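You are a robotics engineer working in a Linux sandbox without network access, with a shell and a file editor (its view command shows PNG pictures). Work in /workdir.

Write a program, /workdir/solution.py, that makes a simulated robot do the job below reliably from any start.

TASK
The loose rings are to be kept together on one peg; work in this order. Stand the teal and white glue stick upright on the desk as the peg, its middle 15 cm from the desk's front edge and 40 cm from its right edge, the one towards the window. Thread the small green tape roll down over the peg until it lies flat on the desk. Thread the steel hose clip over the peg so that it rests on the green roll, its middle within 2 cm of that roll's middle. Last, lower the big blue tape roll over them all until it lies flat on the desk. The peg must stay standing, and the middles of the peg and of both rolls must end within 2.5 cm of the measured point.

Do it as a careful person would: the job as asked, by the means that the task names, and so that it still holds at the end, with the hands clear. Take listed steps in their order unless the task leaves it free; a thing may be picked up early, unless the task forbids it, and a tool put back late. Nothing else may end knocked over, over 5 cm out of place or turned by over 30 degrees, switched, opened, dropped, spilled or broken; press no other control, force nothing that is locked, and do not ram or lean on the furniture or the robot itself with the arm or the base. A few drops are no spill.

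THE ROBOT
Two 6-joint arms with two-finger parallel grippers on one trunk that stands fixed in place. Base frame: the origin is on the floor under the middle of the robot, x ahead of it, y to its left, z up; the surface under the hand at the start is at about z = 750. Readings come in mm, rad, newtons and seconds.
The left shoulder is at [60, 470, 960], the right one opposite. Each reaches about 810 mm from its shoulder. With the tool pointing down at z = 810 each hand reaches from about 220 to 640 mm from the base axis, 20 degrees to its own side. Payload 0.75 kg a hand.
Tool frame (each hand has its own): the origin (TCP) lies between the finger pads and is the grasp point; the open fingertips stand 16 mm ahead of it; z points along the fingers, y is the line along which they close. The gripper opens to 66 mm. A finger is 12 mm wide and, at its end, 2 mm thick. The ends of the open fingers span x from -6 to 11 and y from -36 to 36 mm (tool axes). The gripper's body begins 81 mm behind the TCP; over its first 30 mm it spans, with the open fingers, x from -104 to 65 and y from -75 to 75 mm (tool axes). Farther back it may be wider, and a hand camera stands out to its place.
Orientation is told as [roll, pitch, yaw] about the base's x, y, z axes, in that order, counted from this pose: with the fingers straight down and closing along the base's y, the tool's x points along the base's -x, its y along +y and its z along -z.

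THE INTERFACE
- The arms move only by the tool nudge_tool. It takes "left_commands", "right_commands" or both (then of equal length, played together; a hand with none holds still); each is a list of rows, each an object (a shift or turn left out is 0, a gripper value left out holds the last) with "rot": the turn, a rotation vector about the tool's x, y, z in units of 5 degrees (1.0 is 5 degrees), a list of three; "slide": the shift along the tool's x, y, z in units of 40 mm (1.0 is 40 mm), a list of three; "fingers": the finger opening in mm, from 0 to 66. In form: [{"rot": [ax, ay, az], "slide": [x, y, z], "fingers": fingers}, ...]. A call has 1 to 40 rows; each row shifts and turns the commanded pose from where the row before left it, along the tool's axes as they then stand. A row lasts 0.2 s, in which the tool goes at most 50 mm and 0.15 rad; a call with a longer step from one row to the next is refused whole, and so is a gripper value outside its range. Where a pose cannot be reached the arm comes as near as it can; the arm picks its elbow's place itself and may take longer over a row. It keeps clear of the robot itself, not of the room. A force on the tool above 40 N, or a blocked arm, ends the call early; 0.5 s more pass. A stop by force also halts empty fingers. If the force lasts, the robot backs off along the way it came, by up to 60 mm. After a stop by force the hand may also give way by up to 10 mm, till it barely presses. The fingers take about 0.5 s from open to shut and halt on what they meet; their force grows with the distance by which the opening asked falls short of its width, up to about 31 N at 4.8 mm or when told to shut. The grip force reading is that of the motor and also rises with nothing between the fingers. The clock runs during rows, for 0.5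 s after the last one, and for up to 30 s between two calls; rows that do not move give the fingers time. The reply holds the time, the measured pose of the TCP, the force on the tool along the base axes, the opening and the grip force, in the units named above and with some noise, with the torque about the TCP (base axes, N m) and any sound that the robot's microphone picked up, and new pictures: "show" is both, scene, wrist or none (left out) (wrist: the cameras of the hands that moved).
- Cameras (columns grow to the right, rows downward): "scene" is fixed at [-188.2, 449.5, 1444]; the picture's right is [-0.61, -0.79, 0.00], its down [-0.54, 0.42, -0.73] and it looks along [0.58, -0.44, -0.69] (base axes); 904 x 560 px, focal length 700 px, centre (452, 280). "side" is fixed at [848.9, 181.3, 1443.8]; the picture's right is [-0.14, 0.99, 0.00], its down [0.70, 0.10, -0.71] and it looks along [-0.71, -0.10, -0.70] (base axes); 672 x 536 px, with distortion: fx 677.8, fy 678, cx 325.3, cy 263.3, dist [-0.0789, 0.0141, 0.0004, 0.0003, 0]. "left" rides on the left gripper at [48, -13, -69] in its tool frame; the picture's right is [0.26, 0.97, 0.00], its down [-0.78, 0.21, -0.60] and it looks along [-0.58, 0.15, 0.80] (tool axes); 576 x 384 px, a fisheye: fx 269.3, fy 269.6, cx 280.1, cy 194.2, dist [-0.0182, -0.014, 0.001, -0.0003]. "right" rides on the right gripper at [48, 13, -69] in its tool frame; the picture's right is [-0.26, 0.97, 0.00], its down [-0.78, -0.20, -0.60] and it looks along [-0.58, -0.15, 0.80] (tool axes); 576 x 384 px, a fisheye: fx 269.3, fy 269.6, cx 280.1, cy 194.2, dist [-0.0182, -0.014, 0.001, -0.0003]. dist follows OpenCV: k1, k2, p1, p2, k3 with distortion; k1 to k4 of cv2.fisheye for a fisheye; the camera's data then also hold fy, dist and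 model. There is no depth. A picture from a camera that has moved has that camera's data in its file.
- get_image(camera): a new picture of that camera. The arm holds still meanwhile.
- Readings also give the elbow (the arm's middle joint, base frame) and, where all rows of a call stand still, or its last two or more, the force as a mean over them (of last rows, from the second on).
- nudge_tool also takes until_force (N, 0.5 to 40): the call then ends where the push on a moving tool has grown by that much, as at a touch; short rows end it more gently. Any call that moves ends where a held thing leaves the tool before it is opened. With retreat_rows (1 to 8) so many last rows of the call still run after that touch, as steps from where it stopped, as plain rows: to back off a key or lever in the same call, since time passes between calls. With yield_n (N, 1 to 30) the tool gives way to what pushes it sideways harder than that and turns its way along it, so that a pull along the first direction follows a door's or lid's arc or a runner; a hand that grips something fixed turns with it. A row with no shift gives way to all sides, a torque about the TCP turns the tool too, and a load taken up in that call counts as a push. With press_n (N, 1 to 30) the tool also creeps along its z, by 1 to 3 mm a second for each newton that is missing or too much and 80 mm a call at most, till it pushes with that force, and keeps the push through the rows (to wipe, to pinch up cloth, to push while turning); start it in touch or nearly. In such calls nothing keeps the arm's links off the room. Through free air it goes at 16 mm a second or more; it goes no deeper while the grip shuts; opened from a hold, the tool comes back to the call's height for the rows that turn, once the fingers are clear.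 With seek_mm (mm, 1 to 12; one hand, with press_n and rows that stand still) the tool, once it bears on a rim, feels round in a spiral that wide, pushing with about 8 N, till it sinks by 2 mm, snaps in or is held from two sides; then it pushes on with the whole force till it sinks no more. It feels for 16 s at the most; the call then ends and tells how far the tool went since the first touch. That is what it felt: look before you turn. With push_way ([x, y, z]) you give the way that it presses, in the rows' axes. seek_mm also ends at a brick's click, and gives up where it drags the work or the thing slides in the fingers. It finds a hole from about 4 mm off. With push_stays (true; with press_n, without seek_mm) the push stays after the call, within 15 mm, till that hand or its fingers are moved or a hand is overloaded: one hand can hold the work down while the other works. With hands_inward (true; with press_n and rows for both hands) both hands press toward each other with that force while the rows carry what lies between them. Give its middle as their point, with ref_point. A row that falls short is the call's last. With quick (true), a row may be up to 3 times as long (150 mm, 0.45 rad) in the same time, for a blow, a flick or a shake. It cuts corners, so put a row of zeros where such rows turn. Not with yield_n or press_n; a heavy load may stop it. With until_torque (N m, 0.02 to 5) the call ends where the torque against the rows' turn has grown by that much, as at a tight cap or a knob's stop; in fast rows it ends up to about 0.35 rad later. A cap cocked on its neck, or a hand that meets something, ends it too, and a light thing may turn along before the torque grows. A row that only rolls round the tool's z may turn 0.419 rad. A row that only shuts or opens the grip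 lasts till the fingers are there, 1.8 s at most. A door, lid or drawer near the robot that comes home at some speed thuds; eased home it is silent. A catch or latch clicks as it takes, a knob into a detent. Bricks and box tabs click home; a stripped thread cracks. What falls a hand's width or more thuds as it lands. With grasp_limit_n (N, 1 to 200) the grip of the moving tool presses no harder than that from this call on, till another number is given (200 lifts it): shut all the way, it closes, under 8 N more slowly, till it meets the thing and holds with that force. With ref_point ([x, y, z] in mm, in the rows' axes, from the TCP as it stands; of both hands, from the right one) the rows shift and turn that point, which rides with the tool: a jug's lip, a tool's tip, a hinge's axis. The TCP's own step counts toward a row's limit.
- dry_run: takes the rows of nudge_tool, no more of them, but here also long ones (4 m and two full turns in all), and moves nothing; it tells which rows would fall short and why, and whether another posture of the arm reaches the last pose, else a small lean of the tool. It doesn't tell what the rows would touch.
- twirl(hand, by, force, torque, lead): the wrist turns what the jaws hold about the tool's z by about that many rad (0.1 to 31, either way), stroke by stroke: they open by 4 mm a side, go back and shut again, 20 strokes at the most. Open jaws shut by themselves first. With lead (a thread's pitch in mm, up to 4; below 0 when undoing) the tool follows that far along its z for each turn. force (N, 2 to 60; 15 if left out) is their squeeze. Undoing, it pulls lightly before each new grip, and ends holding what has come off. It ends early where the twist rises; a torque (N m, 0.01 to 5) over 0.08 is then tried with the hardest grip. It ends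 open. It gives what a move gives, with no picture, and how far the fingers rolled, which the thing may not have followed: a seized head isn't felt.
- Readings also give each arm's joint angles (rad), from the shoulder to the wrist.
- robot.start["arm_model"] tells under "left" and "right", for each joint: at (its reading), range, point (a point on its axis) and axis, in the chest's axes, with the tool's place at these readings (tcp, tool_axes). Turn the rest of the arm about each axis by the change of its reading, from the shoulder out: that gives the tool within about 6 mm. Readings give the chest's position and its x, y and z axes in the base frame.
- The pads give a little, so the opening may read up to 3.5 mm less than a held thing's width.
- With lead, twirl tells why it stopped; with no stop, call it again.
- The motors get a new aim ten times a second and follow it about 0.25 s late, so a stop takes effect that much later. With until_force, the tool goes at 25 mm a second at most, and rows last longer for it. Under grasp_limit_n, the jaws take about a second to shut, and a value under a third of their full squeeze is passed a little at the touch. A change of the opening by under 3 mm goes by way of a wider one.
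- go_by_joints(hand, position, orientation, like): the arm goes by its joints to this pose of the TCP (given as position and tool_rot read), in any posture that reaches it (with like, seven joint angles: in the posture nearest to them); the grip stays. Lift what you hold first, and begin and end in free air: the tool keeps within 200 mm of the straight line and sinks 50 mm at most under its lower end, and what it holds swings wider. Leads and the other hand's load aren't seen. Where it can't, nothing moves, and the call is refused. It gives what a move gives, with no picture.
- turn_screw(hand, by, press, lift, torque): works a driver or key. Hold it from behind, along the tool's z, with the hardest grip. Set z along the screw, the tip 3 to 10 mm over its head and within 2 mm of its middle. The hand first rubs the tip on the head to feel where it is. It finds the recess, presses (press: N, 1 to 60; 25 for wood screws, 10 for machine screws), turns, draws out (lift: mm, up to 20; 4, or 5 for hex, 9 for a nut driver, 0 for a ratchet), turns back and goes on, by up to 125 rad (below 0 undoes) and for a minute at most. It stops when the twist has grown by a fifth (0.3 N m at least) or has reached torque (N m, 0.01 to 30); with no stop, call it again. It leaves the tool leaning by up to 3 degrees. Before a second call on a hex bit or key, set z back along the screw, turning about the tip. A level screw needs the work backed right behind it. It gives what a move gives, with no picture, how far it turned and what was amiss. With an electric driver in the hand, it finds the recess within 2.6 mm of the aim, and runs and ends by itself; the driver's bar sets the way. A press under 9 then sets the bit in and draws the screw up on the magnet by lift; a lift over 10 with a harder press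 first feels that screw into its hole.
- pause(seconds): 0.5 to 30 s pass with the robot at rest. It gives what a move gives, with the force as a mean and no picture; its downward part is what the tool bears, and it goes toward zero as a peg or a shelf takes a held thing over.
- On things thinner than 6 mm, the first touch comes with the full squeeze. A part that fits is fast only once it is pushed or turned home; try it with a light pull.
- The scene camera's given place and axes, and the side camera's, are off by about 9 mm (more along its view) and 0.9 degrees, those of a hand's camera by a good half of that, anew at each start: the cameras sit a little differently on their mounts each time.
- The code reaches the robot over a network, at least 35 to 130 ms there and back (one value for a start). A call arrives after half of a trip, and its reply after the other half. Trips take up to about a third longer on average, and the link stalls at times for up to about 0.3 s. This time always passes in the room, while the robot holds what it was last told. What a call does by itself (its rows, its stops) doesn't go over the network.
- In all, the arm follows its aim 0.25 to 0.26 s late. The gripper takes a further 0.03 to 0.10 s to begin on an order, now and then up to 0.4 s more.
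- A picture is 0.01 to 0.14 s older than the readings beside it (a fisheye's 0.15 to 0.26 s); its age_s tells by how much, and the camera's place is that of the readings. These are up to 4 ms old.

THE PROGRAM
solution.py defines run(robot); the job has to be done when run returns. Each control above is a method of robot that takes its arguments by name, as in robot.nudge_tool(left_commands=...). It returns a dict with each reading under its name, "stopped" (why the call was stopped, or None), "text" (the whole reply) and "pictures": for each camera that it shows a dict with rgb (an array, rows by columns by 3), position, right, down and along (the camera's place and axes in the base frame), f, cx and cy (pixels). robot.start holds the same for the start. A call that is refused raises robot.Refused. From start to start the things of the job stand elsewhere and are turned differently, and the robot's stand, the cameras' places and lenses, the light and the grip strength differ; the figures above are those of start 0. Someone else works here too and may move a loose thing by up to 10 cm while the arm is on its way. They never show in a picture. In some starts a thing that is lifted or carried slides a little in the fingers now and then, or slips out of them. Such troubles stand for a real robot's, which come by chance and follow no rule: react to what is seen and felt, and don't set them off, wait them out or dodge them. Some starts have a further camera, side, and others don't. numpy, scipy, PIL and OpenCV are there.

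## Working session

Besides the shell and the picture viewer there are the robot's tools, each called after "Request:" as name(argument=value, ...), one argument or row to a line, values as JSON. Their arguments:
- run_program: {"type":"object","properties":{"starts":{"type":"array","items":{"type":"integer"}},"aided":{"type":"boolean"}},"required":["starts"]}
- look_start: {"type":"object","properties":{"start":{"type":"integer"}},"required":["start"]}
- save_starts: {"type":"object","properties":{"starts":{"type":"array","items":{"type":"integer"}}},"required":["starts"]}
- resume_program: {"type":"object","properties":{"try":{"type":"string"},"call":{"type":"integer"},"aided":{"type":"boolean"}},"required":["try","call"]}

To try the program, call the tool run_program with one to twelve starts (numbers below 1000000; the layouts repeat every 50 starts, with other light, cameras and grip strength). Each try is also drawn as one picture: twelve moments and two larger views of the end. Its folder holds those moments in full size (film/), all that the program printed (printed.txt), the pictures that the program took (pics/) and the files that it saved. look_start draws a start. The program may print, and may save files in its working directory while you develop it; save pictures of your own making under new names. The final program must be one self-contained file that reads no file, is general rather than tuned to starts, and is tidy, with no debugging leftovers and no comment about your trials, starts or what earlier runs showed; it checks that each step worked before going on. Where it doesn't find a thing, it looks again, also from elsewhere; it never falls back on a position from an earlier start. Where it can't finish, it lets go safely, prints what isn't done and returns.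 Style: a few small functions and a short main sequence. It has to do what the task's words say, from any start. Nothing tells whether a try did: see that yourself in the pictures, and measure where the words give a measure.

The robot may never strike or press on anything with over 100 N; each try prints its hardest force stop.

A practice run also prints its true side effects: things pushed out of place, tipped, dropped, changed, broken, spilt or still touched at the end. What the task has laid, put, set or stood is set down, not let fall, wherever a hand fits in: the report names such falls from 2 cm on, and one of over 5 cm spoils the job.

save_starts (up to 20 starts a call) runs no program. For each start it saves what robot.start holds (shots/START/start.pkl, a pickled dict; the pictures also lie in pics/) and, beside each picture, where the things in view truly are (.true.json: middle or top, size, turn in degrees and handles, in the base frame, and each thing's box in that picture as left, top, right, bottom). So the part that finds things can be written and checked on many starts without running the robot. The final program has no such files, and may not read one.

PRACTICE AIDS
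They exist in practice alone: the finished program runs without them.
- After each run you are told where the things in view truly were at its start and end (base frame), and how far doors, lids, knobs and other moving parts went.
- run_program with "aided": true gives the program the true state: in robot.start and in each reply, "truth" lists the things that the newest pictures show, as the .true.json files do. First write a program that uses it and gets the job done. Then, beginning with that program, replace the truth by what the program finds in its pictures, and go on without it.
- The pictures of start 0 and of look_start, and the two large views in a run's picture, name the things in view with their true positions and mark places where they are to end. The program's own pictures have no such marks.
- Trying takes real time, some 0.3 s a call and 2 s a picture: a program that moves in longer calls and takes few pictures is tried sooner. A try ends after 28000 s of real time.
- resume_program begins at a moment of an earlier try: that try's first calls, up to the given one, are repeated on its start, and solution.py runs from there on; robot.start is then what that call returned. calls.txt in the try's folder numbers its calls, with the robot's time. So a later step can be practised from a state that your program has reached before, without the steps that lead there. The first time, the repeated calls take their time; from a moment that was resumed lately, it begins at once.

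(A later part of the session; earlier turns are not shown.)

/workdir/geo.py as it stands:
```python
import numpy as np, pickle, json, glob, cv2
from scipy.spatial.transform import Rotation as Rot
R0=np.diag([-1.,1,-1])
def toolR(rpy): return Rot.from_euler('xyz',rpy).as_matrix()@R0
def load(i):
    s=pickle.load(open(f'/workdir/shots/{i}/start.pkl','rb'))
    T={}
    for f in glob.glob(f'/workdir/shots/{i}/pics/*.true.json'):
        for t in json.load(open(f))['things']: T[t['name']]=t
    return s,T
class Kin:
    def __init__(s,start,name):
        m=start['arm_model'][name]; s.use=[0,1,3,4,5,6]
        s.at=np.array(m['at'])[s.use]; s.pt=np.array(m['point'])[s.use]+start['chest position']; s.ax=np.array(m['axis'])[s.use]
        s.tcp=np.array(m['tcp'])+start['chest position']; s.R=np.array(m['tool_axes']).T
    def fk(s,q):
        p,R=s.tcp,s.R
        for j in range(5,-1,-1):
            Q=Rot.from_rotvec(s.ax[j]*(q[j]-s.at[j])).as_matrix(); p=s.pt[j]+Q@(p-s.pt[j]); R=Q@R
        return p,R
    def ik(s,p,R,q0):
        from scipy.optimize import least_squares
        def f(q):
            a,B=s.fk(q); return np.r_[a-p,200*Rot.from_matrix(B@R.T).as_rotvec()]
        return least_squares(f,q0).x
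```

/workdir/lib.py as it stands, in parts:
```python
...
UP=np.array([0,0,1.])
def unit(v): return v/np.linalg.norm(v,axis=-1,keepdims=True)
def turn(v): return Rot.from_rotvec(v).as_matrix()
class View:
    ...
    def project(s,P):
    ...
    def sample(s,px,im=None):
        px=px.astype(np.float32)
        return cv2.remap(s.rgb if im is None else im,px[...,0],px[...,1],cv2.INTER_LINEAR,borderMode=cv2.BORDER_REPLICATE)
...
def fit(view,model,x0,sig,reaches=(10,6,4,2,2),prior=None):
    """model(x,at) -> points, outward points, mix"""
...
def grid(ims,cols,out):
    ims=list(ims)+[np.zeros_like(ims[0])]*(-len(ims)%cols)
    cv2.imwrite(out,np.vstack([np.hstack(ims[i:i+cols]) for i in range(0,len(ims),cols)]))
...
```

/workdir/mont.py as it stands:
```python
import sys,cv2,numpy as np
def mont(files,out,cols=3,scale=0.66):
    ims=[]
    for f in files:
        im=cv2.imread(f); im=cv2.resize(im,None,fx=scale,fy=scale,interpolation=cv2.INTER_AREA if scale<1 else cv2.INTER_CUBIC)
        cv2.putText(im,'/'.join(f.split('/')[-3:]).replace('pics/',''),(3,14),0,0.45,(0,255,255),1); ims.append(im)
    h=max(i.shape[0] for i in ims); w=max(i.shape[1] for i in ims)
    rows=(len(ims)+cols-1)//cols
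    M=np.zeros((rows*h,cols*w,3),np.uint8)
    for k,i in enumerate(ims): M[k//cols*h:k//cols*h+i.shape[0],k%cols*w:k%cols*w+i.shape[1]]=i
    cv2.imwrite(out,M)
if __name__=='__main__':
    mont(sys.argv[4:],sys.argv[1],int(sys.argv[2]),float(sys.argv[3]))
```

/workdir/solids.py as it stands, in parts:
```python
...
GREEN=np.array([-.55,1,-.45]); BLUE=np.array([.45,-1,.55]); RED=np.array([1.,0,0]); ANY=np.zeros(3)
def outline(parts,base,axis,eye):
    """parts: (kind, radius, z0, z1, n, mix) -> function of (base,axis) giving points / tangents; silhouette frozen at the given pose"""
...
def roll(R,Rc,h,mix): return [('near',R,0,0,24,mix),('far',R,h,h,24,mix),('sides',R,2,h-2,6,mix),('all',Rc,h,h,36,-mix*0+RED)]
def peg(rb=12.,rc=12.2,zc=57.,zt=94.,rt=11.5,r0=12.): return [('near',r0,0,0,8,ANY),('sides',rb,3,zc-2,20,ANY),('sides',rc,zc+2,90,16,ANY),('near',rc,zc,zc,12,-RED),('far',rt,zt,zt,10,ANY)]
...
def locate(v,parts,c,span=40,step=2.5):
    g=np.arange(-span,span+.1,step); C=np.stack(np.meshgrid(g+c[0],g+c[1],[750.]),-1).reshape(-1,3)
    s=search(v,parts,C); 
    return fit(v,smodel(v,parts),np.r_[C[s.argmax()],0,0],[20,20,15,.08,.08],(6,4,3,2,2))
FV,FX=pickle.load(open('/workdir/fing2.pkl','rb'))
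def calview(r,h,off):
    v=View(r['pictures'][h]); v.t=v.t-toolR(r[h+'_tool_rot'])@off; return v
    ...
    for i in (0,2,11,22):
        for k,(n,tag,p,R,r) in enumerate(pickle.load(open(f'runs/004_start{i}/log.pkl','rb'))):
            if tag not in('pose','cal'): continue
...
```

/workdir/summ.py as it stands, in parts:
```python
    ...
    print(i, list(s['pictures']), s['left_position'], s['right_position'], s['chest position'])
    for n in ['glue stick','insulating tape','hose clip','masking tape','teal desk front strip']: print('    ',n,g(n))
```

View /workdir/tmp/a.png

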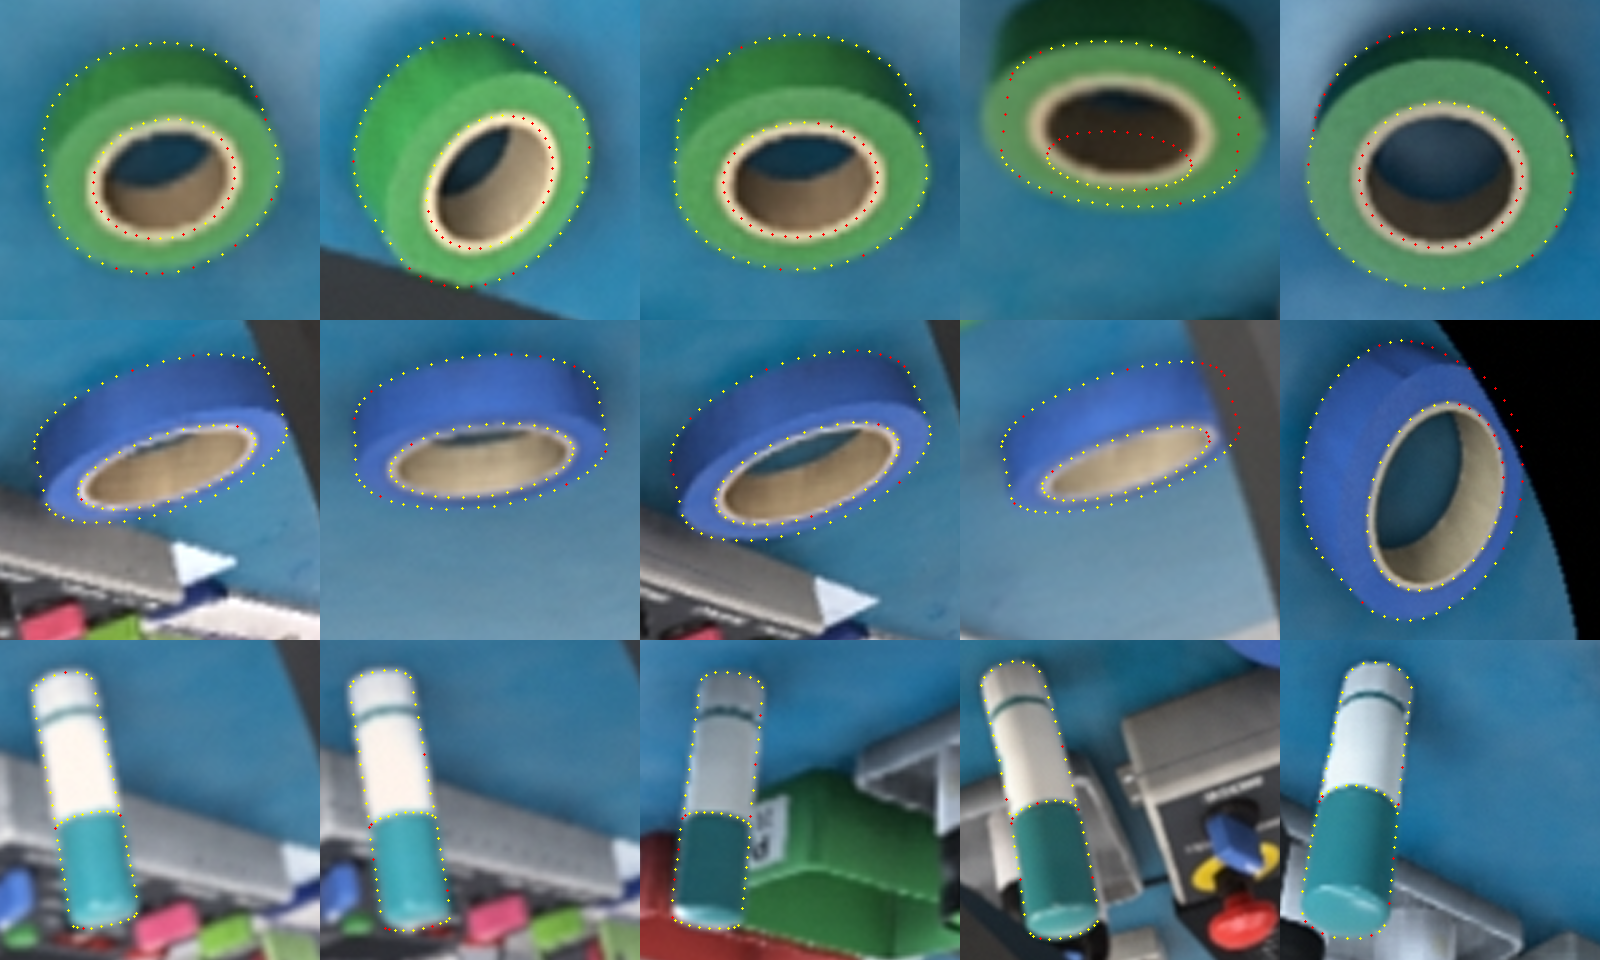

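```bash
cd /workdir; cat > dims.py <<'E'
from solids import *
import solids
def mk(d):
    return {'insulating tape':roll(d[0],d[1],d[2],GREEN)+[('near',d[3],d[2],d[2],12,-RED)],'masking tape':roll(d[4],d[5],d[6],BLUE)+[('near',d[7],d[6],d[6],12,-RED)],'glue stick':peg(*d[8:14])}
d=np.array([31,20.5,19,17.5,56,41,25,38,12,12.2,57,94,11.5,12.])
def jmodel(v,T,names,d0,free):
    def m(x,at):
        Q=turn(x[3:6]); PP=mk(d0+x[6:]) if free else mk(d0); out=[]
        for n in names:
            c=np.r_[T[n]['centre'][:2],750]; out.append(outline(PP[n],Q.T@(c-v.t-x[:3])+v.t,Q.T@UP,v.t))
        return [np.concatenate(a) for a in zip(*out)]
    return m
if __name__=='__main__':
  F=pickle.load(open('fits.pkl','rb')); G={}
  for i,k,n,name,c,x,info,v,r in F:
    x,info=locate(v,mk(d)[name],c)
    if info['share']>.6: G.setdefault((i,k,n),[v,r,{}])[2][name]=x
  X0={}
  for key,(v,r,o) in G.items():
    if len(o)<2: continue
    T={t['name']:t for t in r['truth']}
    A=np.array([np.r_[T[n]['centre'][:2],750+z] for n in o for z in (0,40)]); B=np.array([x[:3]+z*unit(np.r_[x[3:5],1]) for x in o.values() for z in (0,40)])
    Q=Rot.align_vectors(A-A.mean(0),B-B.mean(0))[0]; t=A.mean(0)+Q.apply(v.t-B.mean(0))
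    X0[key]=np.r_[t-v.t,Q.as_rotvec()]
  for it in range(4):
    DD=[];res=[]
    for key,x0 in X0.items():
        v,r,o=G[key]; T={t['name']:t for t in r['truth']}
        x,info=fit(v,jmodel(v,T,list(o),d,0),x0,[20]*3+[.1]*3,(5,3,2,2)); X0[key]=x; res.append((key,x,info,r,v,list(o)))
        y,inf2=fit(v,jmodel(v,T,list(o),d,1),np.r_[x,np.zeros(14)],[20]*3+[.1]*3+[.7]*14,(2,2))
        DD.append(np.where(inf2['sd'][6:]<.55,y[6:],np.nan))
    d=d+np.nanmedian(DD,0); print(d,np.median([a[2]['share'] for a in res]),np.median([a[2]['rms'] for a in res]))
  pickle.dump([(a[0],a[1],a[2]['sd'],a[3],a[4].t) for a in res],open('poses.pkl','wb'))
  for key,x,info,r,v,o in res:
    if key[0] not in (2,11): continue
    h=key[2]; R=toolR(r[h+'_tool_rot']); p=np.array(r[h+'_position']); Q=turn(x[3:6]); dp=Q@(p-v.t)+v.t+x[:3]-p
    print(key,len(o),p.round(),'tilt %2.0f'%np.degrees(np.arccos(-R[2,2])),'dTCP',dp.round(1),'w tool',np.degrees(R.T@x[3:6]).round(1),'sd',np.degrees(info['sd'][3:]).max().round(1))
E
time python3 dims.py 2>&1 | grep -v -i -e warn -e 'def unit'
```

```text
  d=d+np.nanmedian(DD,0); print(d,np.median([a[2]['share'] for a in res]),np.median([a[2]['rms'] for a in res]))
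[30.63 20.57 18.81 16.98 55.99 41.3    nan 37.67 12.33 12.13 57.37 94.1  11.57 12.26] 0.7481481481481481 0.38439082555781967
[30.49 20.48 18.77 16.82   nan   nan   nan   nan 12.45 12.1  57.51 94.23 11.61 12.48] 0.7321428571428571 0.35307727788298426
[30.47 20.47 18.76 16.75   nan   nan   nan   nan 12.48 12.07 57.62 94.29 11.64 12.64] 0.7559523809523809 0.33822206328264026
[30.48 20.45 18.76 16.71   nan   nan   nan   nan 12.48 12.07 57.64 94.34 11.67 12.69] 0.75 0.3349893234727781
(2, 2, 'left') 2 [301. 150. 925.] tilt  4 dTCP [nan nan nan] w tool [nan nan nan] sd nan
(2, 6, 'left') 2 [300. 150. 895.] tilt 14 dTCP [nan nan nan] w tool [nan nan nan] sd nan
(2, 7, 'left') 2 [303. 100. 898.] tilt 31 dTCP [ 1.9 -1.9 -5.8] w tool [-0.6  0.9  3.3] sd 0.8
(2, 8, 'left') 2 [348.  51. 904.] tilt 15 dTCP [ 2.9  0.2 -6.4] w tool [-1.7  0.7  3. ] sd 0.7
(2, 10, 'left') 2 [328. 101. 898.] tilt  1 dTCP [nan nan nan] w tool [nan nan nan] sd nan
(2, 11, 'left') 2 [330. 102. 901.] tilt  9 dTCP [nan nan nan] w tool [nan nan nan] sd nan
(2, 12, 'left') 2 [329. 102. 908.] tilt 10 dTCP [ 2.7  2.  -5.6] w tool [-0.4  1.7  2.7] sd 0.9
(2, 13, 'left') 2 [281. 248. 897.] tilt 10 dTCP [nan nan nan] w tool [nan nan nan] sd nan
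(2, 14, 'left') 3 [331. 152. 982.] tilt  0 dTCP [nan nan nan] w tool [nan nan nan] sd nan
(2, 17, 'right') 3 [ 299. -153.  933.] tilt  5 dTCP [nan nan nan] w tool [nan nan nan] sd nan
(2, 21, 'right') 3 [ 300. -150.  894.] tilt 14 dTCP [nan nan nan] w tool [nan nan nan] sd nan
(2, 22, 'right') 3 [ 303. -100.  898.] tilt 31 dTCP [nan nan nan] w tool [nan nan nan] sd nan
(2, 23, 'right') 3 [348. -50. 903.] tilt 16 dTCP [nan nan nan] w tool [nan nan nan] sd nan
(2, 24, 'right') 3 [380.  -3. 902.] tilt 30 dTCP [nan nan nan] w tool [nan nan nan] sd nan
(2, 25, 'right') 2 [ 328. -100.  897.] tilt  1 dTCP [nan nan nan] w tool [nan nan nan] sd nan
(2, 27, 'right') 2 [ 327. -102.  904.] tilt  9 dTCP [nan nan nan] w tool [nan nan nan] sd nan
(2, 28, 'right') 2 [ 280. -248.  897.] tilt 10 dTCP [nan nan nan] w tool [nan nan nan] sd nan
(2, 29, 'right') 3 [ 329. -153.  982.] tilt  0 dTCP [nan nan nan] w tool [nan nan nan] sd nan
(2, 30, 'right') 3 [ 302. -150.  893.] tilt 14 dTCP [nan nan nan] w tool [nan nan nan] sd nan
(11, 2, 'left') 2 [301. 147. 934.] tilt  6 dTCP [ 3.6  1.3 -3.3] w tool [-0.7  1.3 -1.7] sd 0.5
(11, 6, 'left') 2 [298. 149. 895.] tilt 14 dTCP [ 3.9  0.7 -2.7] w tool [-0.6  1.6 -1.7] sd 0.5
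(11, 7, 'left') 2 [302.  98. 898.] tilt 31 dTCP [ 4.2  0.9 -3. ] w tool [-0.5  1.5 -1.6] sd 0.4
(11, 8, 'left') 2 [350.  50. 904.] tilt 16 dTCP [ 3.1  1.3 -3.4] w tool [-0.8  1.5 -1.5] sd 0.5
(11, 10, 'left') 2 [330. 100. 899.] tilt  1 dTCP [ 2.7  1.3 -3.5] w tool [-0.6  1.5 -1.7] sd 0.5
(11, 11, 'left') 2 [331. 102. 900.] tilt  9 dTCP [ 3.   1.8 -1.5] w tool [-2.2  1.  -1.4] sd 0.5
(11, 12, 'left') 2 [328. 101. 906.] tilt  9 dTCP [ 1.7 -0.4 -3.2] w tool [ 0.3  1.3 -1.8] sd 0.5
(11, 13, 'left') 3 [282. 248. 896.] tilt  9 dTCP [nan nan nan] w tool [nan nan nan] sd nan
(11, 14, 'left') 2 [327. 152. 982.] tilt  1 dTCP [ 2.   0.7 -3.7] w tool [-0.8  1.3 -1.8] sd 0.7
(11, 15, 'left') 2 [300. 151. 894.] tilt 14 dTCP [ 3.4  0.5 -2.4] w tool [-0.7  1.6 -1.7] sd 0.5
(11, 21, 'right') 2 [ 302. -149.  894.] tilt 14 dTCP [ 2.7 -0.6 -3.3] w tool [-0.2  2.6 -2.2] sd 0.7
(11, 22, 'right') 2 [302. -99. 896.] tilt 31 dTCP [ 1.5  0.2 -5.1] w tool [ 0.3  2.3 -2.1] sd 0.7
(11, 23, 'right') 2 [349. -51. 904.] tilt 15 dTCP [ 1.6 -2.3 -5.1] w tool [ 0.5  1.9 -2.3] sd 0.7
(11, 24, 'right') 2 [380.  -2. 901.] tilt 30 dTCP [ 2.  -2.7 -5.7] w tool [ 0.5  1.7 -2.7] sd 0.6
(11, 25, 'right') 2 [ 331. -102.  898.] tilt  1 dTCP [ 1.5 -2.  -3. ] w tool [ 0.1  2.2 -2.1] sd 0.6
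(11, 26, 'right') 2 [ 332. -101.  899.] tilt  9 dTCP [ 2.3 -3.4 -5.1] w tool [ 1.2  1.2 -2.3] sd 0.7
(11, 27, 'right') 2 [ 329. -102.  905.] tilt  9 dTCP [nan nan nan] w tool [nan nan nan] sd nan
(11, 28, 'right') 2 [ 281. -250.  899.] tilt  9 dTCP [-3.3  1.  -0.3] w tool [-0.9  2.6 -1.7] sd 1.1
(11, 30, 'right') 2 [ 302. -152.  893.] tilt 14 dTCP [ 1.7 -0.3 -3.3] w tool [-0.   2.5 -2.1] sd 0.7
real	1m41.294s
user	1m38.382s
sys	0m3.245s
```

```bash
cd /workdir; sed -i 's/d=d+np.nanmedian(DD,0)/d=d+np.nan_to_num(np.nanmedian(DD,0))/; s/^d=np.array.*/d=np.array([30.5,20.5,18.8,16.8,56,41.3,25,37.7,12.4,12.1,57.6,94.3,11.6,12.6])/; s/for it in range(4)/for it in range(2)/; s/not in (2,11)/not in (0,2,22)/' dims.py; time python3 dims.py 2>&1 | grep -v -i -e warn -e 'def unit' -e nanmed | cut -c1-120
```

```text
[30.5  20.58 18.75 16.74 55.99 41.43 24.89 37.58 12.45 12.09 57.76 94.37 11.63 12.66] 0.7916666666666666 0.3143482796268
[30.5  20.64 18.72 16.71 56.01 41.49 24.89 37.53 12.47 12.09 57.89 94.59 11.66 12.71] 0.7941176470588235 0.3062482385908
(0, 2, 'left') 2 [302. 152. 924.] tilt  4 dTCP [ 0.1  5.7 -2.1] w tool [ 2.3  1.1 -1.1] sd 0.7
(0, 6, 'left') 2 [300. 150. 894.] tilt 14 dTCP [ 2.1  5.5 -2.8] w tool [ 2.   1.  -1.8] sd 0.7
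(0, 7, 'left') 2 [302.  99. 896.] tilt 30 dTCP [ 5.1  5.2 -3.2] w tool [ 0.9  1.1 -2.5] sd 0.7
(0, 8, 'left') 2 [348.  50. 903.] tilt 16 dTCP [ 3.7  3.9 -1.2] w tool [ 2.   1.4 -2.1] sd 0.7
(0, 11, 'left') 2 [330. 100. 900.] tilt  9 dTCP [ 2.3  3.3 -1.2] w tool [ 0.8  2.6 -1.9] sd 0.7
(0, 13, 'left') 2 [279. 249. 898.] tilt  9 dTCP [ 3.2  3.2 -5.6] w tool [ 2.5 -0.1 -1.2] sd 0.6
(0, 14, 'left') 2 [329. 152. 984.] tilt  0 dTCP [-1.2  6.  -0.7] w tool [ 2.6  0.9 -0.5] sd 0.6
(0, 15, 'left') 2 [301. 150. 895.] tilt 14 dTCP [ 3.   6.  -2.9] w tool [ 2.1  1.1 -2. ] sd 0.6
(0, 17, 'right') 2 [ 300. -152.  934.] tilt  5 dTCP [ 5.   4.2 -4.5] w tool [ 0.7 -0.  -1.4] sd 0.7
(0, 21, 'right') 2 [ 299. -150.  894.] tilt 14 dTCP [ 4.8  4.6 -0.5] w tool [ 0.3  0.5 -1.5] sd 0.6
(0, 22, 'right') 2 [302. -99. 899.] tilt 31 dTCP [ 2.1  4.3 -2.1] w tool [ 0.4  0.  -1.9] sd 0.6
(0, 23, 'right') 2 [347. -51. 904.] tilt 16 dTCP [ 2.7  3.3 -4.6] w tool [ 0.6 -0.2 -1.6] sd 0.5
(0, 24, 'right') 2 [380.  -2. 904.] tilt 30 dTCP [ 0.5  3.3 -3.8] w tool [ 0.6 -0.3 -1.8] sd 0.5
(0, 27, 'right') 3 [ 328. -102.  906.] tilt  9 dTCP [ 3.3  4.4 -6.6] w tool [ 0.6  0.  -1.4] sd 0.4
(0, 29, 'right') 2 [ 328. -152.  984.] tilt  1 dTCP [ 2.9  2.8 -7.6] w tool [ 0.9 -0.8 -1.2] sd 0.7
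(0, 30, 'right') 2 [ 300. -150.  894.] tilt 14 dTCP [3.6 4.6 0.1] w tool [ 0.5  0.6 -1.4] sd 0.7
(2, 2, 'left') 3 [301. 150. 925.] tilt  4 dTCP [ 4.5  2.7 -3.9] w tool [-1.5  0.9  3.4] sd 0.5
(2, 6, 'left') 2 [300. 150. 895.] tilt 14 dTCP [ 3.4  1.8 -4.1] w tool [-1.   1.1  3.8] sd 0.4
(2, 7, 'left') 2 [303. 100. 898.] tilt 31 dTCP [ 1.8 -1.8 -5.6] w tool [-0.6  0.9  3.4] sd 0.7
(2, 8, 'left') 2 [348.  51. 904.] tilt 15 dTCP [ 2.9  0.7 -6.4] w tool [-1.7  0.7  3.1] sd 0.6
(2, 10, 'left') 2 [328. 101. 898.] tilt  1 dTCP [ 4.7  2.5 -3.6] w tool [-1.6  1.1  3. ] sd 0.4
(2, 11, 'left') 2 [330. 102. 901.] tilt  9 dTCP [ 4.1  2.2 -4.9] w tool [-1.8 -0.5  3.9] sd 0.5
(2, 12, 'left') 2 [329. 102. 908.] tilt 10 dTCP [ 2.1  2.4 -6. ] w tool [-0.7  1.7  2.9] sd 0.7
(2, 13, 'left') 2 [281. 248. 897.] tilt 10 dTCP [ 3.   2.  -4.6] w tool [-0.8  2.   3.8] sd 0.5
(2, 14, 'left') 3 [331. 152. 982.] tilt  0 dTCP [ 4.1  2.8 -4.6] w tool [-1.8  0.9  2.9] sd 0.6
(2, 15, 'left') 2 [302. 150. 894.] tilt 14 dTCP [ 3.5  1.9 -4.3] w tool [-1.   1.   3.8] sd 0.4
(2, 17, 'right') 3 [ 299. -153.  933.] tilt  5 dTCP [ 0.3  6.4 -3.4] w tool [-1.4 -1.3 -3.5] sd 0.4
(2, 21, 'right') 3 [ 300. -150.  894.] tilt 14 dTCP [ 1.6  5.7 -1. ] w tool [-0.8 -1.3 -3. ] sd 0.4
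(2, 22, 'right') 3 [ 303. -100.  898.] tilt 31 dTCP [2.3 3.1 1.7] w tool [-0.  -1.3 -2.6] sd 0.4
(2, 23, 'right') 3 [348. -50. 903.] tilt 16 dTCP [-0.1  4.1 -1.3] w tool [-0.8 -1.6 -3.3] sd 0.3
(2, 24, 'right') 3 [380.  -3. 902.] tilt 30 dTCP [0.7 1.4 0.4] w tool [-0.4 -1.6 -2.9] sd 0.3
(2, 25, 'right') 2 [ 328. -100.  897.] tilt  1 dTCP [-1.3  5.9 -2.6] w tool [-1.2 -1.5 -3.8] sd 0.6
(2, 27, 'right') 2 [ 327. -102.  904.] tilt  9 dTCP [-0.2  5.7 -0.8] w tool [ 0.5 -2.2 -3.4] sd 0.6
(2, 28, 'right') 2 [ 280. -248.  897.] tilt 10 dTCP [0.9 5.8 1.8] w tool [-0.3 -1.5 -2.9] sd 0.7
(2, 29, 'right') 3 [ 329. -153.  982.] tilt  0 dTCP [-0.3  6.4 -4.1] w tool [-1.5 -1.5 -4. ] sd 0.5
(2, 30, 'right') 3 [ 302. -150.  893.] tilt 14 dTCP [ 2.2  5.9 -0.9] w tool [-0.8 -1.3 -3. ] sd 0.4
(22, 2, 'left') 2 [301. 151. 923.] tilt  4 dTCP [ 5.3 -3.1 -4.2] w tool [-3.4  0.6  0.4] sd 0.5
(22, 6, 'left') 2 [299. 150. 893.] tilt 14 dTCP [ 3.8 -5.4 -4.2] w tool [-2.7  1.   1.4] sd 0.5
(22, 7, 'left') 2 [302.  99. 896.] tilt 31 dTCP [ 1.5 -7.3 -4.3] w tool [-1.2  0.8  2. ] sd 0.4
(22, 10, 'left') 2 [327. 101. 896.] tilt  2 dTCP [ 4.8 -2.7 -5.3] w tool [-3.7  0.7  0.1] sd 0.5
(22, 11, 'left') 3 [330. 101. 899.] tilt  9 dTCP [ 4.7 -4.5 -3.5] w tool [-3.  -1.3  0.7] sd 0.3
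(22, 13, 'left') 3 [279. 249. 898.] tilt  9 dTCP [ 4.1 -2.3 -2.4] w tool [-2.3  2.1  1.3] sd 0.3
(22, 14, 'left') 2 [329. 151. 982.] tilt  0 dTCP [ 4.7 -3.5 -4.4] w tool [-4.   0.8 -0.5] sd 0.6
(22, 15, 'left') 2 [303. 151. 892.] tilt 14 dTCP [ 3.9 -4.6 -4.9] w tool [-2.5  0.8  1.4] sd 0.5
(22, 22, 'right') 2 [302. -99. 898.] tilt 31 dTCP [-2.6  7.8 -2.1] w tool [ 0.8  0.  -2.3] sd 0.8
(22, 23, 'right') 2 [350. -50. 904.] tilt 15 dTCP [-0.   4.4 -4. ] w tool [ 1.2 -0.3 -2. ] sd 0.7
(22, 24, 'right') 2 [380.  -3. 904.] tilt 30 dTCP [-1.9  4.5 -4.2] w tool [ 1.  -0.5 -2.5] sd 0.6
(22, 25, 'right') 2 [ 329. -100.  899.] tilt  1 dTCP [ 0.8  3.3 -5. ] w tool [ 1.3 -0.5 -1.7] sd 0.7
(22, 27, 'right') 2 [ 330. -101.  909.] tilt 10 dTCP [ 1.4  4.2 -5.4] w tool [ 0.7  0.5 -2.6] sd 0.6
(22, 28, 'right') 3 [ 280. -249.  898.] tilt 10 dTCP [ 2.8  4.5 -3.8] w tool [ 0.4  0.3 -2.7] sd 0.3
real	1m7.177s
user	1m3.978s
sys	0m3.491s
```

```bash
cd /workdir; cat > joff.py <<'E'
from solids import *
def frames(K,q):
    pts=[];axs=[];Q=np.eye(3);t=np.zeros(3)
    for j in range(6):
        a=Q@K.ax[j]; p=Q@K.pt[j]+t; pts.append(p); axs.append(a)
        S=turn(a*(q[j]-K.at[j])); Q=S@Q; t=p+S@(t-p)
    return np.array(pts),np.array(axs)
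if __name__=='__main__':
  P=pickle.load(open('poses.pkl','rb'))
  for i in (0,2,11,22):
    s,_=load(i)
    for h in ('left','right'):
        K=Kin(s,h); A=[];b=[]
        for key,x,sd,r,t in P:
            if key[0]!=i or key[2]!=h: continue
            R=toolR(r[h+'_tool_rot']); p=np.array(r[h+'_position']); dp=turn(x[3:6])@(p-t)+t+x[:3]-p
            pts,axs=frames(K,np.array(r[h+'_joint angles'])[K.use])
            J=np.vstack([np.cross(axs,p-pts).T,axs.T*150])
            J=np.hstack([J,np.vstack([np.zeros((3,3)),R*150]),np.vstack([R*100,np.zeros((3,3))])])
            A.append(J); b.append(np.r_[dp,x[3:6]*150])
        A=np.vstack(A); b=np.concatenate(b)
        for name,sig in (('joints',np.r_[[.02]*3,[.05]*3,[.006]*3,[.005]*3]),('joints+tcp',np.r_[[.02]*3,[.05]*3,[.05]*3,[.05]*3]),('tool',np.r_[[1e-5]*6,[.05]*3,[.05]*3])):
            z=np.linalg.solve(A.T@A+np.diag(1/sig**2),A.T@b); r=(b-A@z).reshape(-1,6)
            print(i,h,len(r),name,np.degrees(z[:9]).round(1),(z[9:]*100).round(1),'res mm',r[:,:3].std(0).round(1),'deg',np.degrees(r[:,3:].std(0)/150).round(1))
E
python3 joff.py
```

```text
0 left 8 joints [-1.4  0.2 -0.1  2.2  0.8 -1.   0.6  0.2  0. ] [0.4 0.3 0.7] res mm [1.3 1.5 1.7] deg [0.3 0.2 0.4]
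0 left 8 joints+tcp [-1.2 -0.4 -0.3  2.   1.  -0.2  0.7  0.8  0.5] [2.6 1.3 5.9] res mm [1.1 1.2 1.2] deg [0.4 0.2 0.4]
0 left 8 tool [-0.  -0.   0.   0.   0.   0.   1.9  1.1 -1.6] [2.8 4.7 2. ] res mm [1.8 1.1 1.4] deg [0.7 0.4 0.7]
0 right 8 joints [ 0.2  0.9 -0.5 -0.7 -0.8 -0.8  0.1  0.3 -0. ] [-0.3 -0.1 -0.1] res mm [1.  0.7 2.1] deg [0.3 0.3 0.1]
0 right 8 joints+tcp [ 0.3  0.8 -0.2 -0.7 -0.9 -0.5  0.2  0.2 -0.4] [-1.9 -1.  -0.5] res mm [1.  0.7 2. ] deg [0.3 0.3 0.1]
0 right 8 tool [ 0.   0.   0.  -0.  -0.  -0.   0.6 -0.  -1.5] [-4.  -0.5  4.7] res mm [1.8 0.8 2.3] deg [0.2 0.4 0.2]
2 left 10 joints [ 0.2  1.  -0.6 -1.9  0.6 -2.1  0.1  0.   0. ] [-0.2  0.1  0.3] res mm [0.5 0.7 0.7] deg [0.2 0.2 0.3]
2 left 10 joints+tcp [ 0.2  0.7 -0.5 -1.9  0.8 -1.   0.1  0.1  1.1] [-0.5  0.4  2.2] res mm [0.4 0.5 0.6] deg [0.2 0.2 0.3]
2 left 10 tool [-0.   0.   0.  -0.   0.  -0.  -1.2  1.   3.4] [0.3 3.5 4.8] res mm [1.5 1.2 1. ] deg [0.3 0.6 0.4]
2 right 10 joints [-0.3  0.1  0.3  2.  -1.8 -4.7  0.5 -0.  -0.1] [-0.2  0.1 -0.1] res mm [0.8 0.9 1.2] deg [0.1 0.2 0.1]
2 right 10 joints+tcp [-0.4  0.2  0.4  2.1 -1.8 -2.5  0.6 -0.2 -2.4] [-1.2  0.5 -0.9] res mm [0.8 0.9 1.1] deg [0.1 0.2 0.1]
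2 right 10 tool [ 0.   0.  -0.   0.  -0.  -0.  -0.7 -1.5 -3.2] [-4.4  2.1  1.9] res mm [1.3 1.7 1.4] deg [0.3 0.5 0.5]
11 left 10 joints [-0.3  0.9 -1.  -0.3  1.3  1.5 -0.2  0.2 -0. ] [-0.7  0.4  0.1] res mm [0.6 0.9 0.6] deg [0.1 0.2 0.1]
11 left 10 joints+tcp [-0.1  0.6 -0.5 -0.2  1.2  0.8 -0.4  0.2 -0.9] [-2.8  2.1  0.5] res mm [0.6 0.5 0.4] deg [0.1 0.2 0.1]
11 left 10 tool [-0.   0.   0.  -0.   0.   0.  -0.5  1.5 -1.7] [-0.6  3.2  2.7] res mm [0.8 0.7 0.7] deg [0.2 0.5 0.1]
11 right 9 joints [-0.3  1.2 -1.2 -0.2  1.9 -2.5 -0.1  0.2 -0. ] [-0.3  0.3  0.1] res mm [1.1 0.9 0.7] deg [0.2 0.4 0.3]
11 right 9 joints+tcp [-0.4  1.  -1.  -0.2  1.8 -1.4 -0.2  0.2 -1.2] [-1.2  1.2  0.2] res mm [1.1 0.9 0.7] deg [0.2 0.3 0.3]
11 right 9 tool [-0.   0.   0.  -0.   0.  -0.  -0.   2.  -2.4] [ 1.5 -2.2  3.9] res mm [1.5 1.5 1.4] deg [0.3 0.7 0.4]
22 left 8 joints [ 1.1  1.6 -1.5 -3.3  0.6  2.1 -0.5  0.2 -0. ] [-0.2 -0.3  0.2] res mm [1.  0.4 0.5] deg [0.1 0.1 0.1]
22 left 8 joints+tcp [ 0.9  1.3 -1.3 -3.2  0.5  1.  -0.7  0.3 -0.9] [-1.  -1.2  1.7] res mm [0.7 0.5 0.5] deg [0.1 0.2 0.1]
22 left 8 tool [ 0.   0.  -0.  -0.  -0.  -0.  -2.8  0.7  0.8] [-4.8  0.4  5. ] res mm [1.4 1.7 1.2] deg [0.5 0.9 0.9]
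22 right 6 joints [ 0.8  0.9 -0.6 -1.4 -0.5 -0.7  0.1 -0.1 -0. ] [-0.1  0.1  0.2] res mm [0.7 1.2 0.8] deg [0.2 0.3 0.4]
22 right 6 joints+tcp [ 0.7  0.8 -0.7 -1.4 -0.1 -0.2  0.2 -0.3 -0.5] [-0.6  0.2  1.5] res mm [0.9 1.  0.7] deg [0.2 0.3 0.4]
22 right 6 tool [ 0.   0.  -0.  -0.  -0.  -0.   0.9 -0.1 -2.3] [-2.8  2.1  4.9] res mm [2.7 1.  0.8] deg [0.3 0.4 0.4]
```

```bash
cd /workdir
python3 - <<'E'
from solids import *
ims=[];c=[]
def add(r,h,v,T):
    if 'hose clip' not in T: return
    P=np.array(T['hose clip']['centre']); q=v.project(P)
    if 130<q[0]<400 and 25<q[1]<125 or 215<q[0]<345 and 125<q[1]<300: c.append((np.linalg.norm(P-v.t),v,q,T['hose clip']['yaw'],P))
for i in (0,2,11,22):
    for n,tag,p,R,r in pickle.load(open(f'runs/004_start{i}/log.pkl','rb')):
        if tag=='pose': add(r,n,calview(r,n,FX[i,n][:3]),{t['name']:t for t in r['truth']})
for i in range(40):
    s,T=load(i); add(s,'right',calview(s,'right',FX[i,'right'][:3]),T)
c.sort(key=lambda a:a[0]); print(len(c))
for d,v,q,yaw,P in c[:28]:
    g=np.arange(-50,50,.45); X,Y=np.meshgrid(g,-g); Q=np.stack([X,Y,0*X],-1)@turn([0,0,np.radians(yaw)]).T+[P[0],P[1],758]
    im=v.sample(v.project(Q)).astype(np.uint8)[...,::-1].copy(); cv2.putText(im,'%.0f'%d,(2,12),0,.45,(0,255,255)); ims.append(im)
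grid(ims,7,'tmp/a.png')
E
```

```text
68
```

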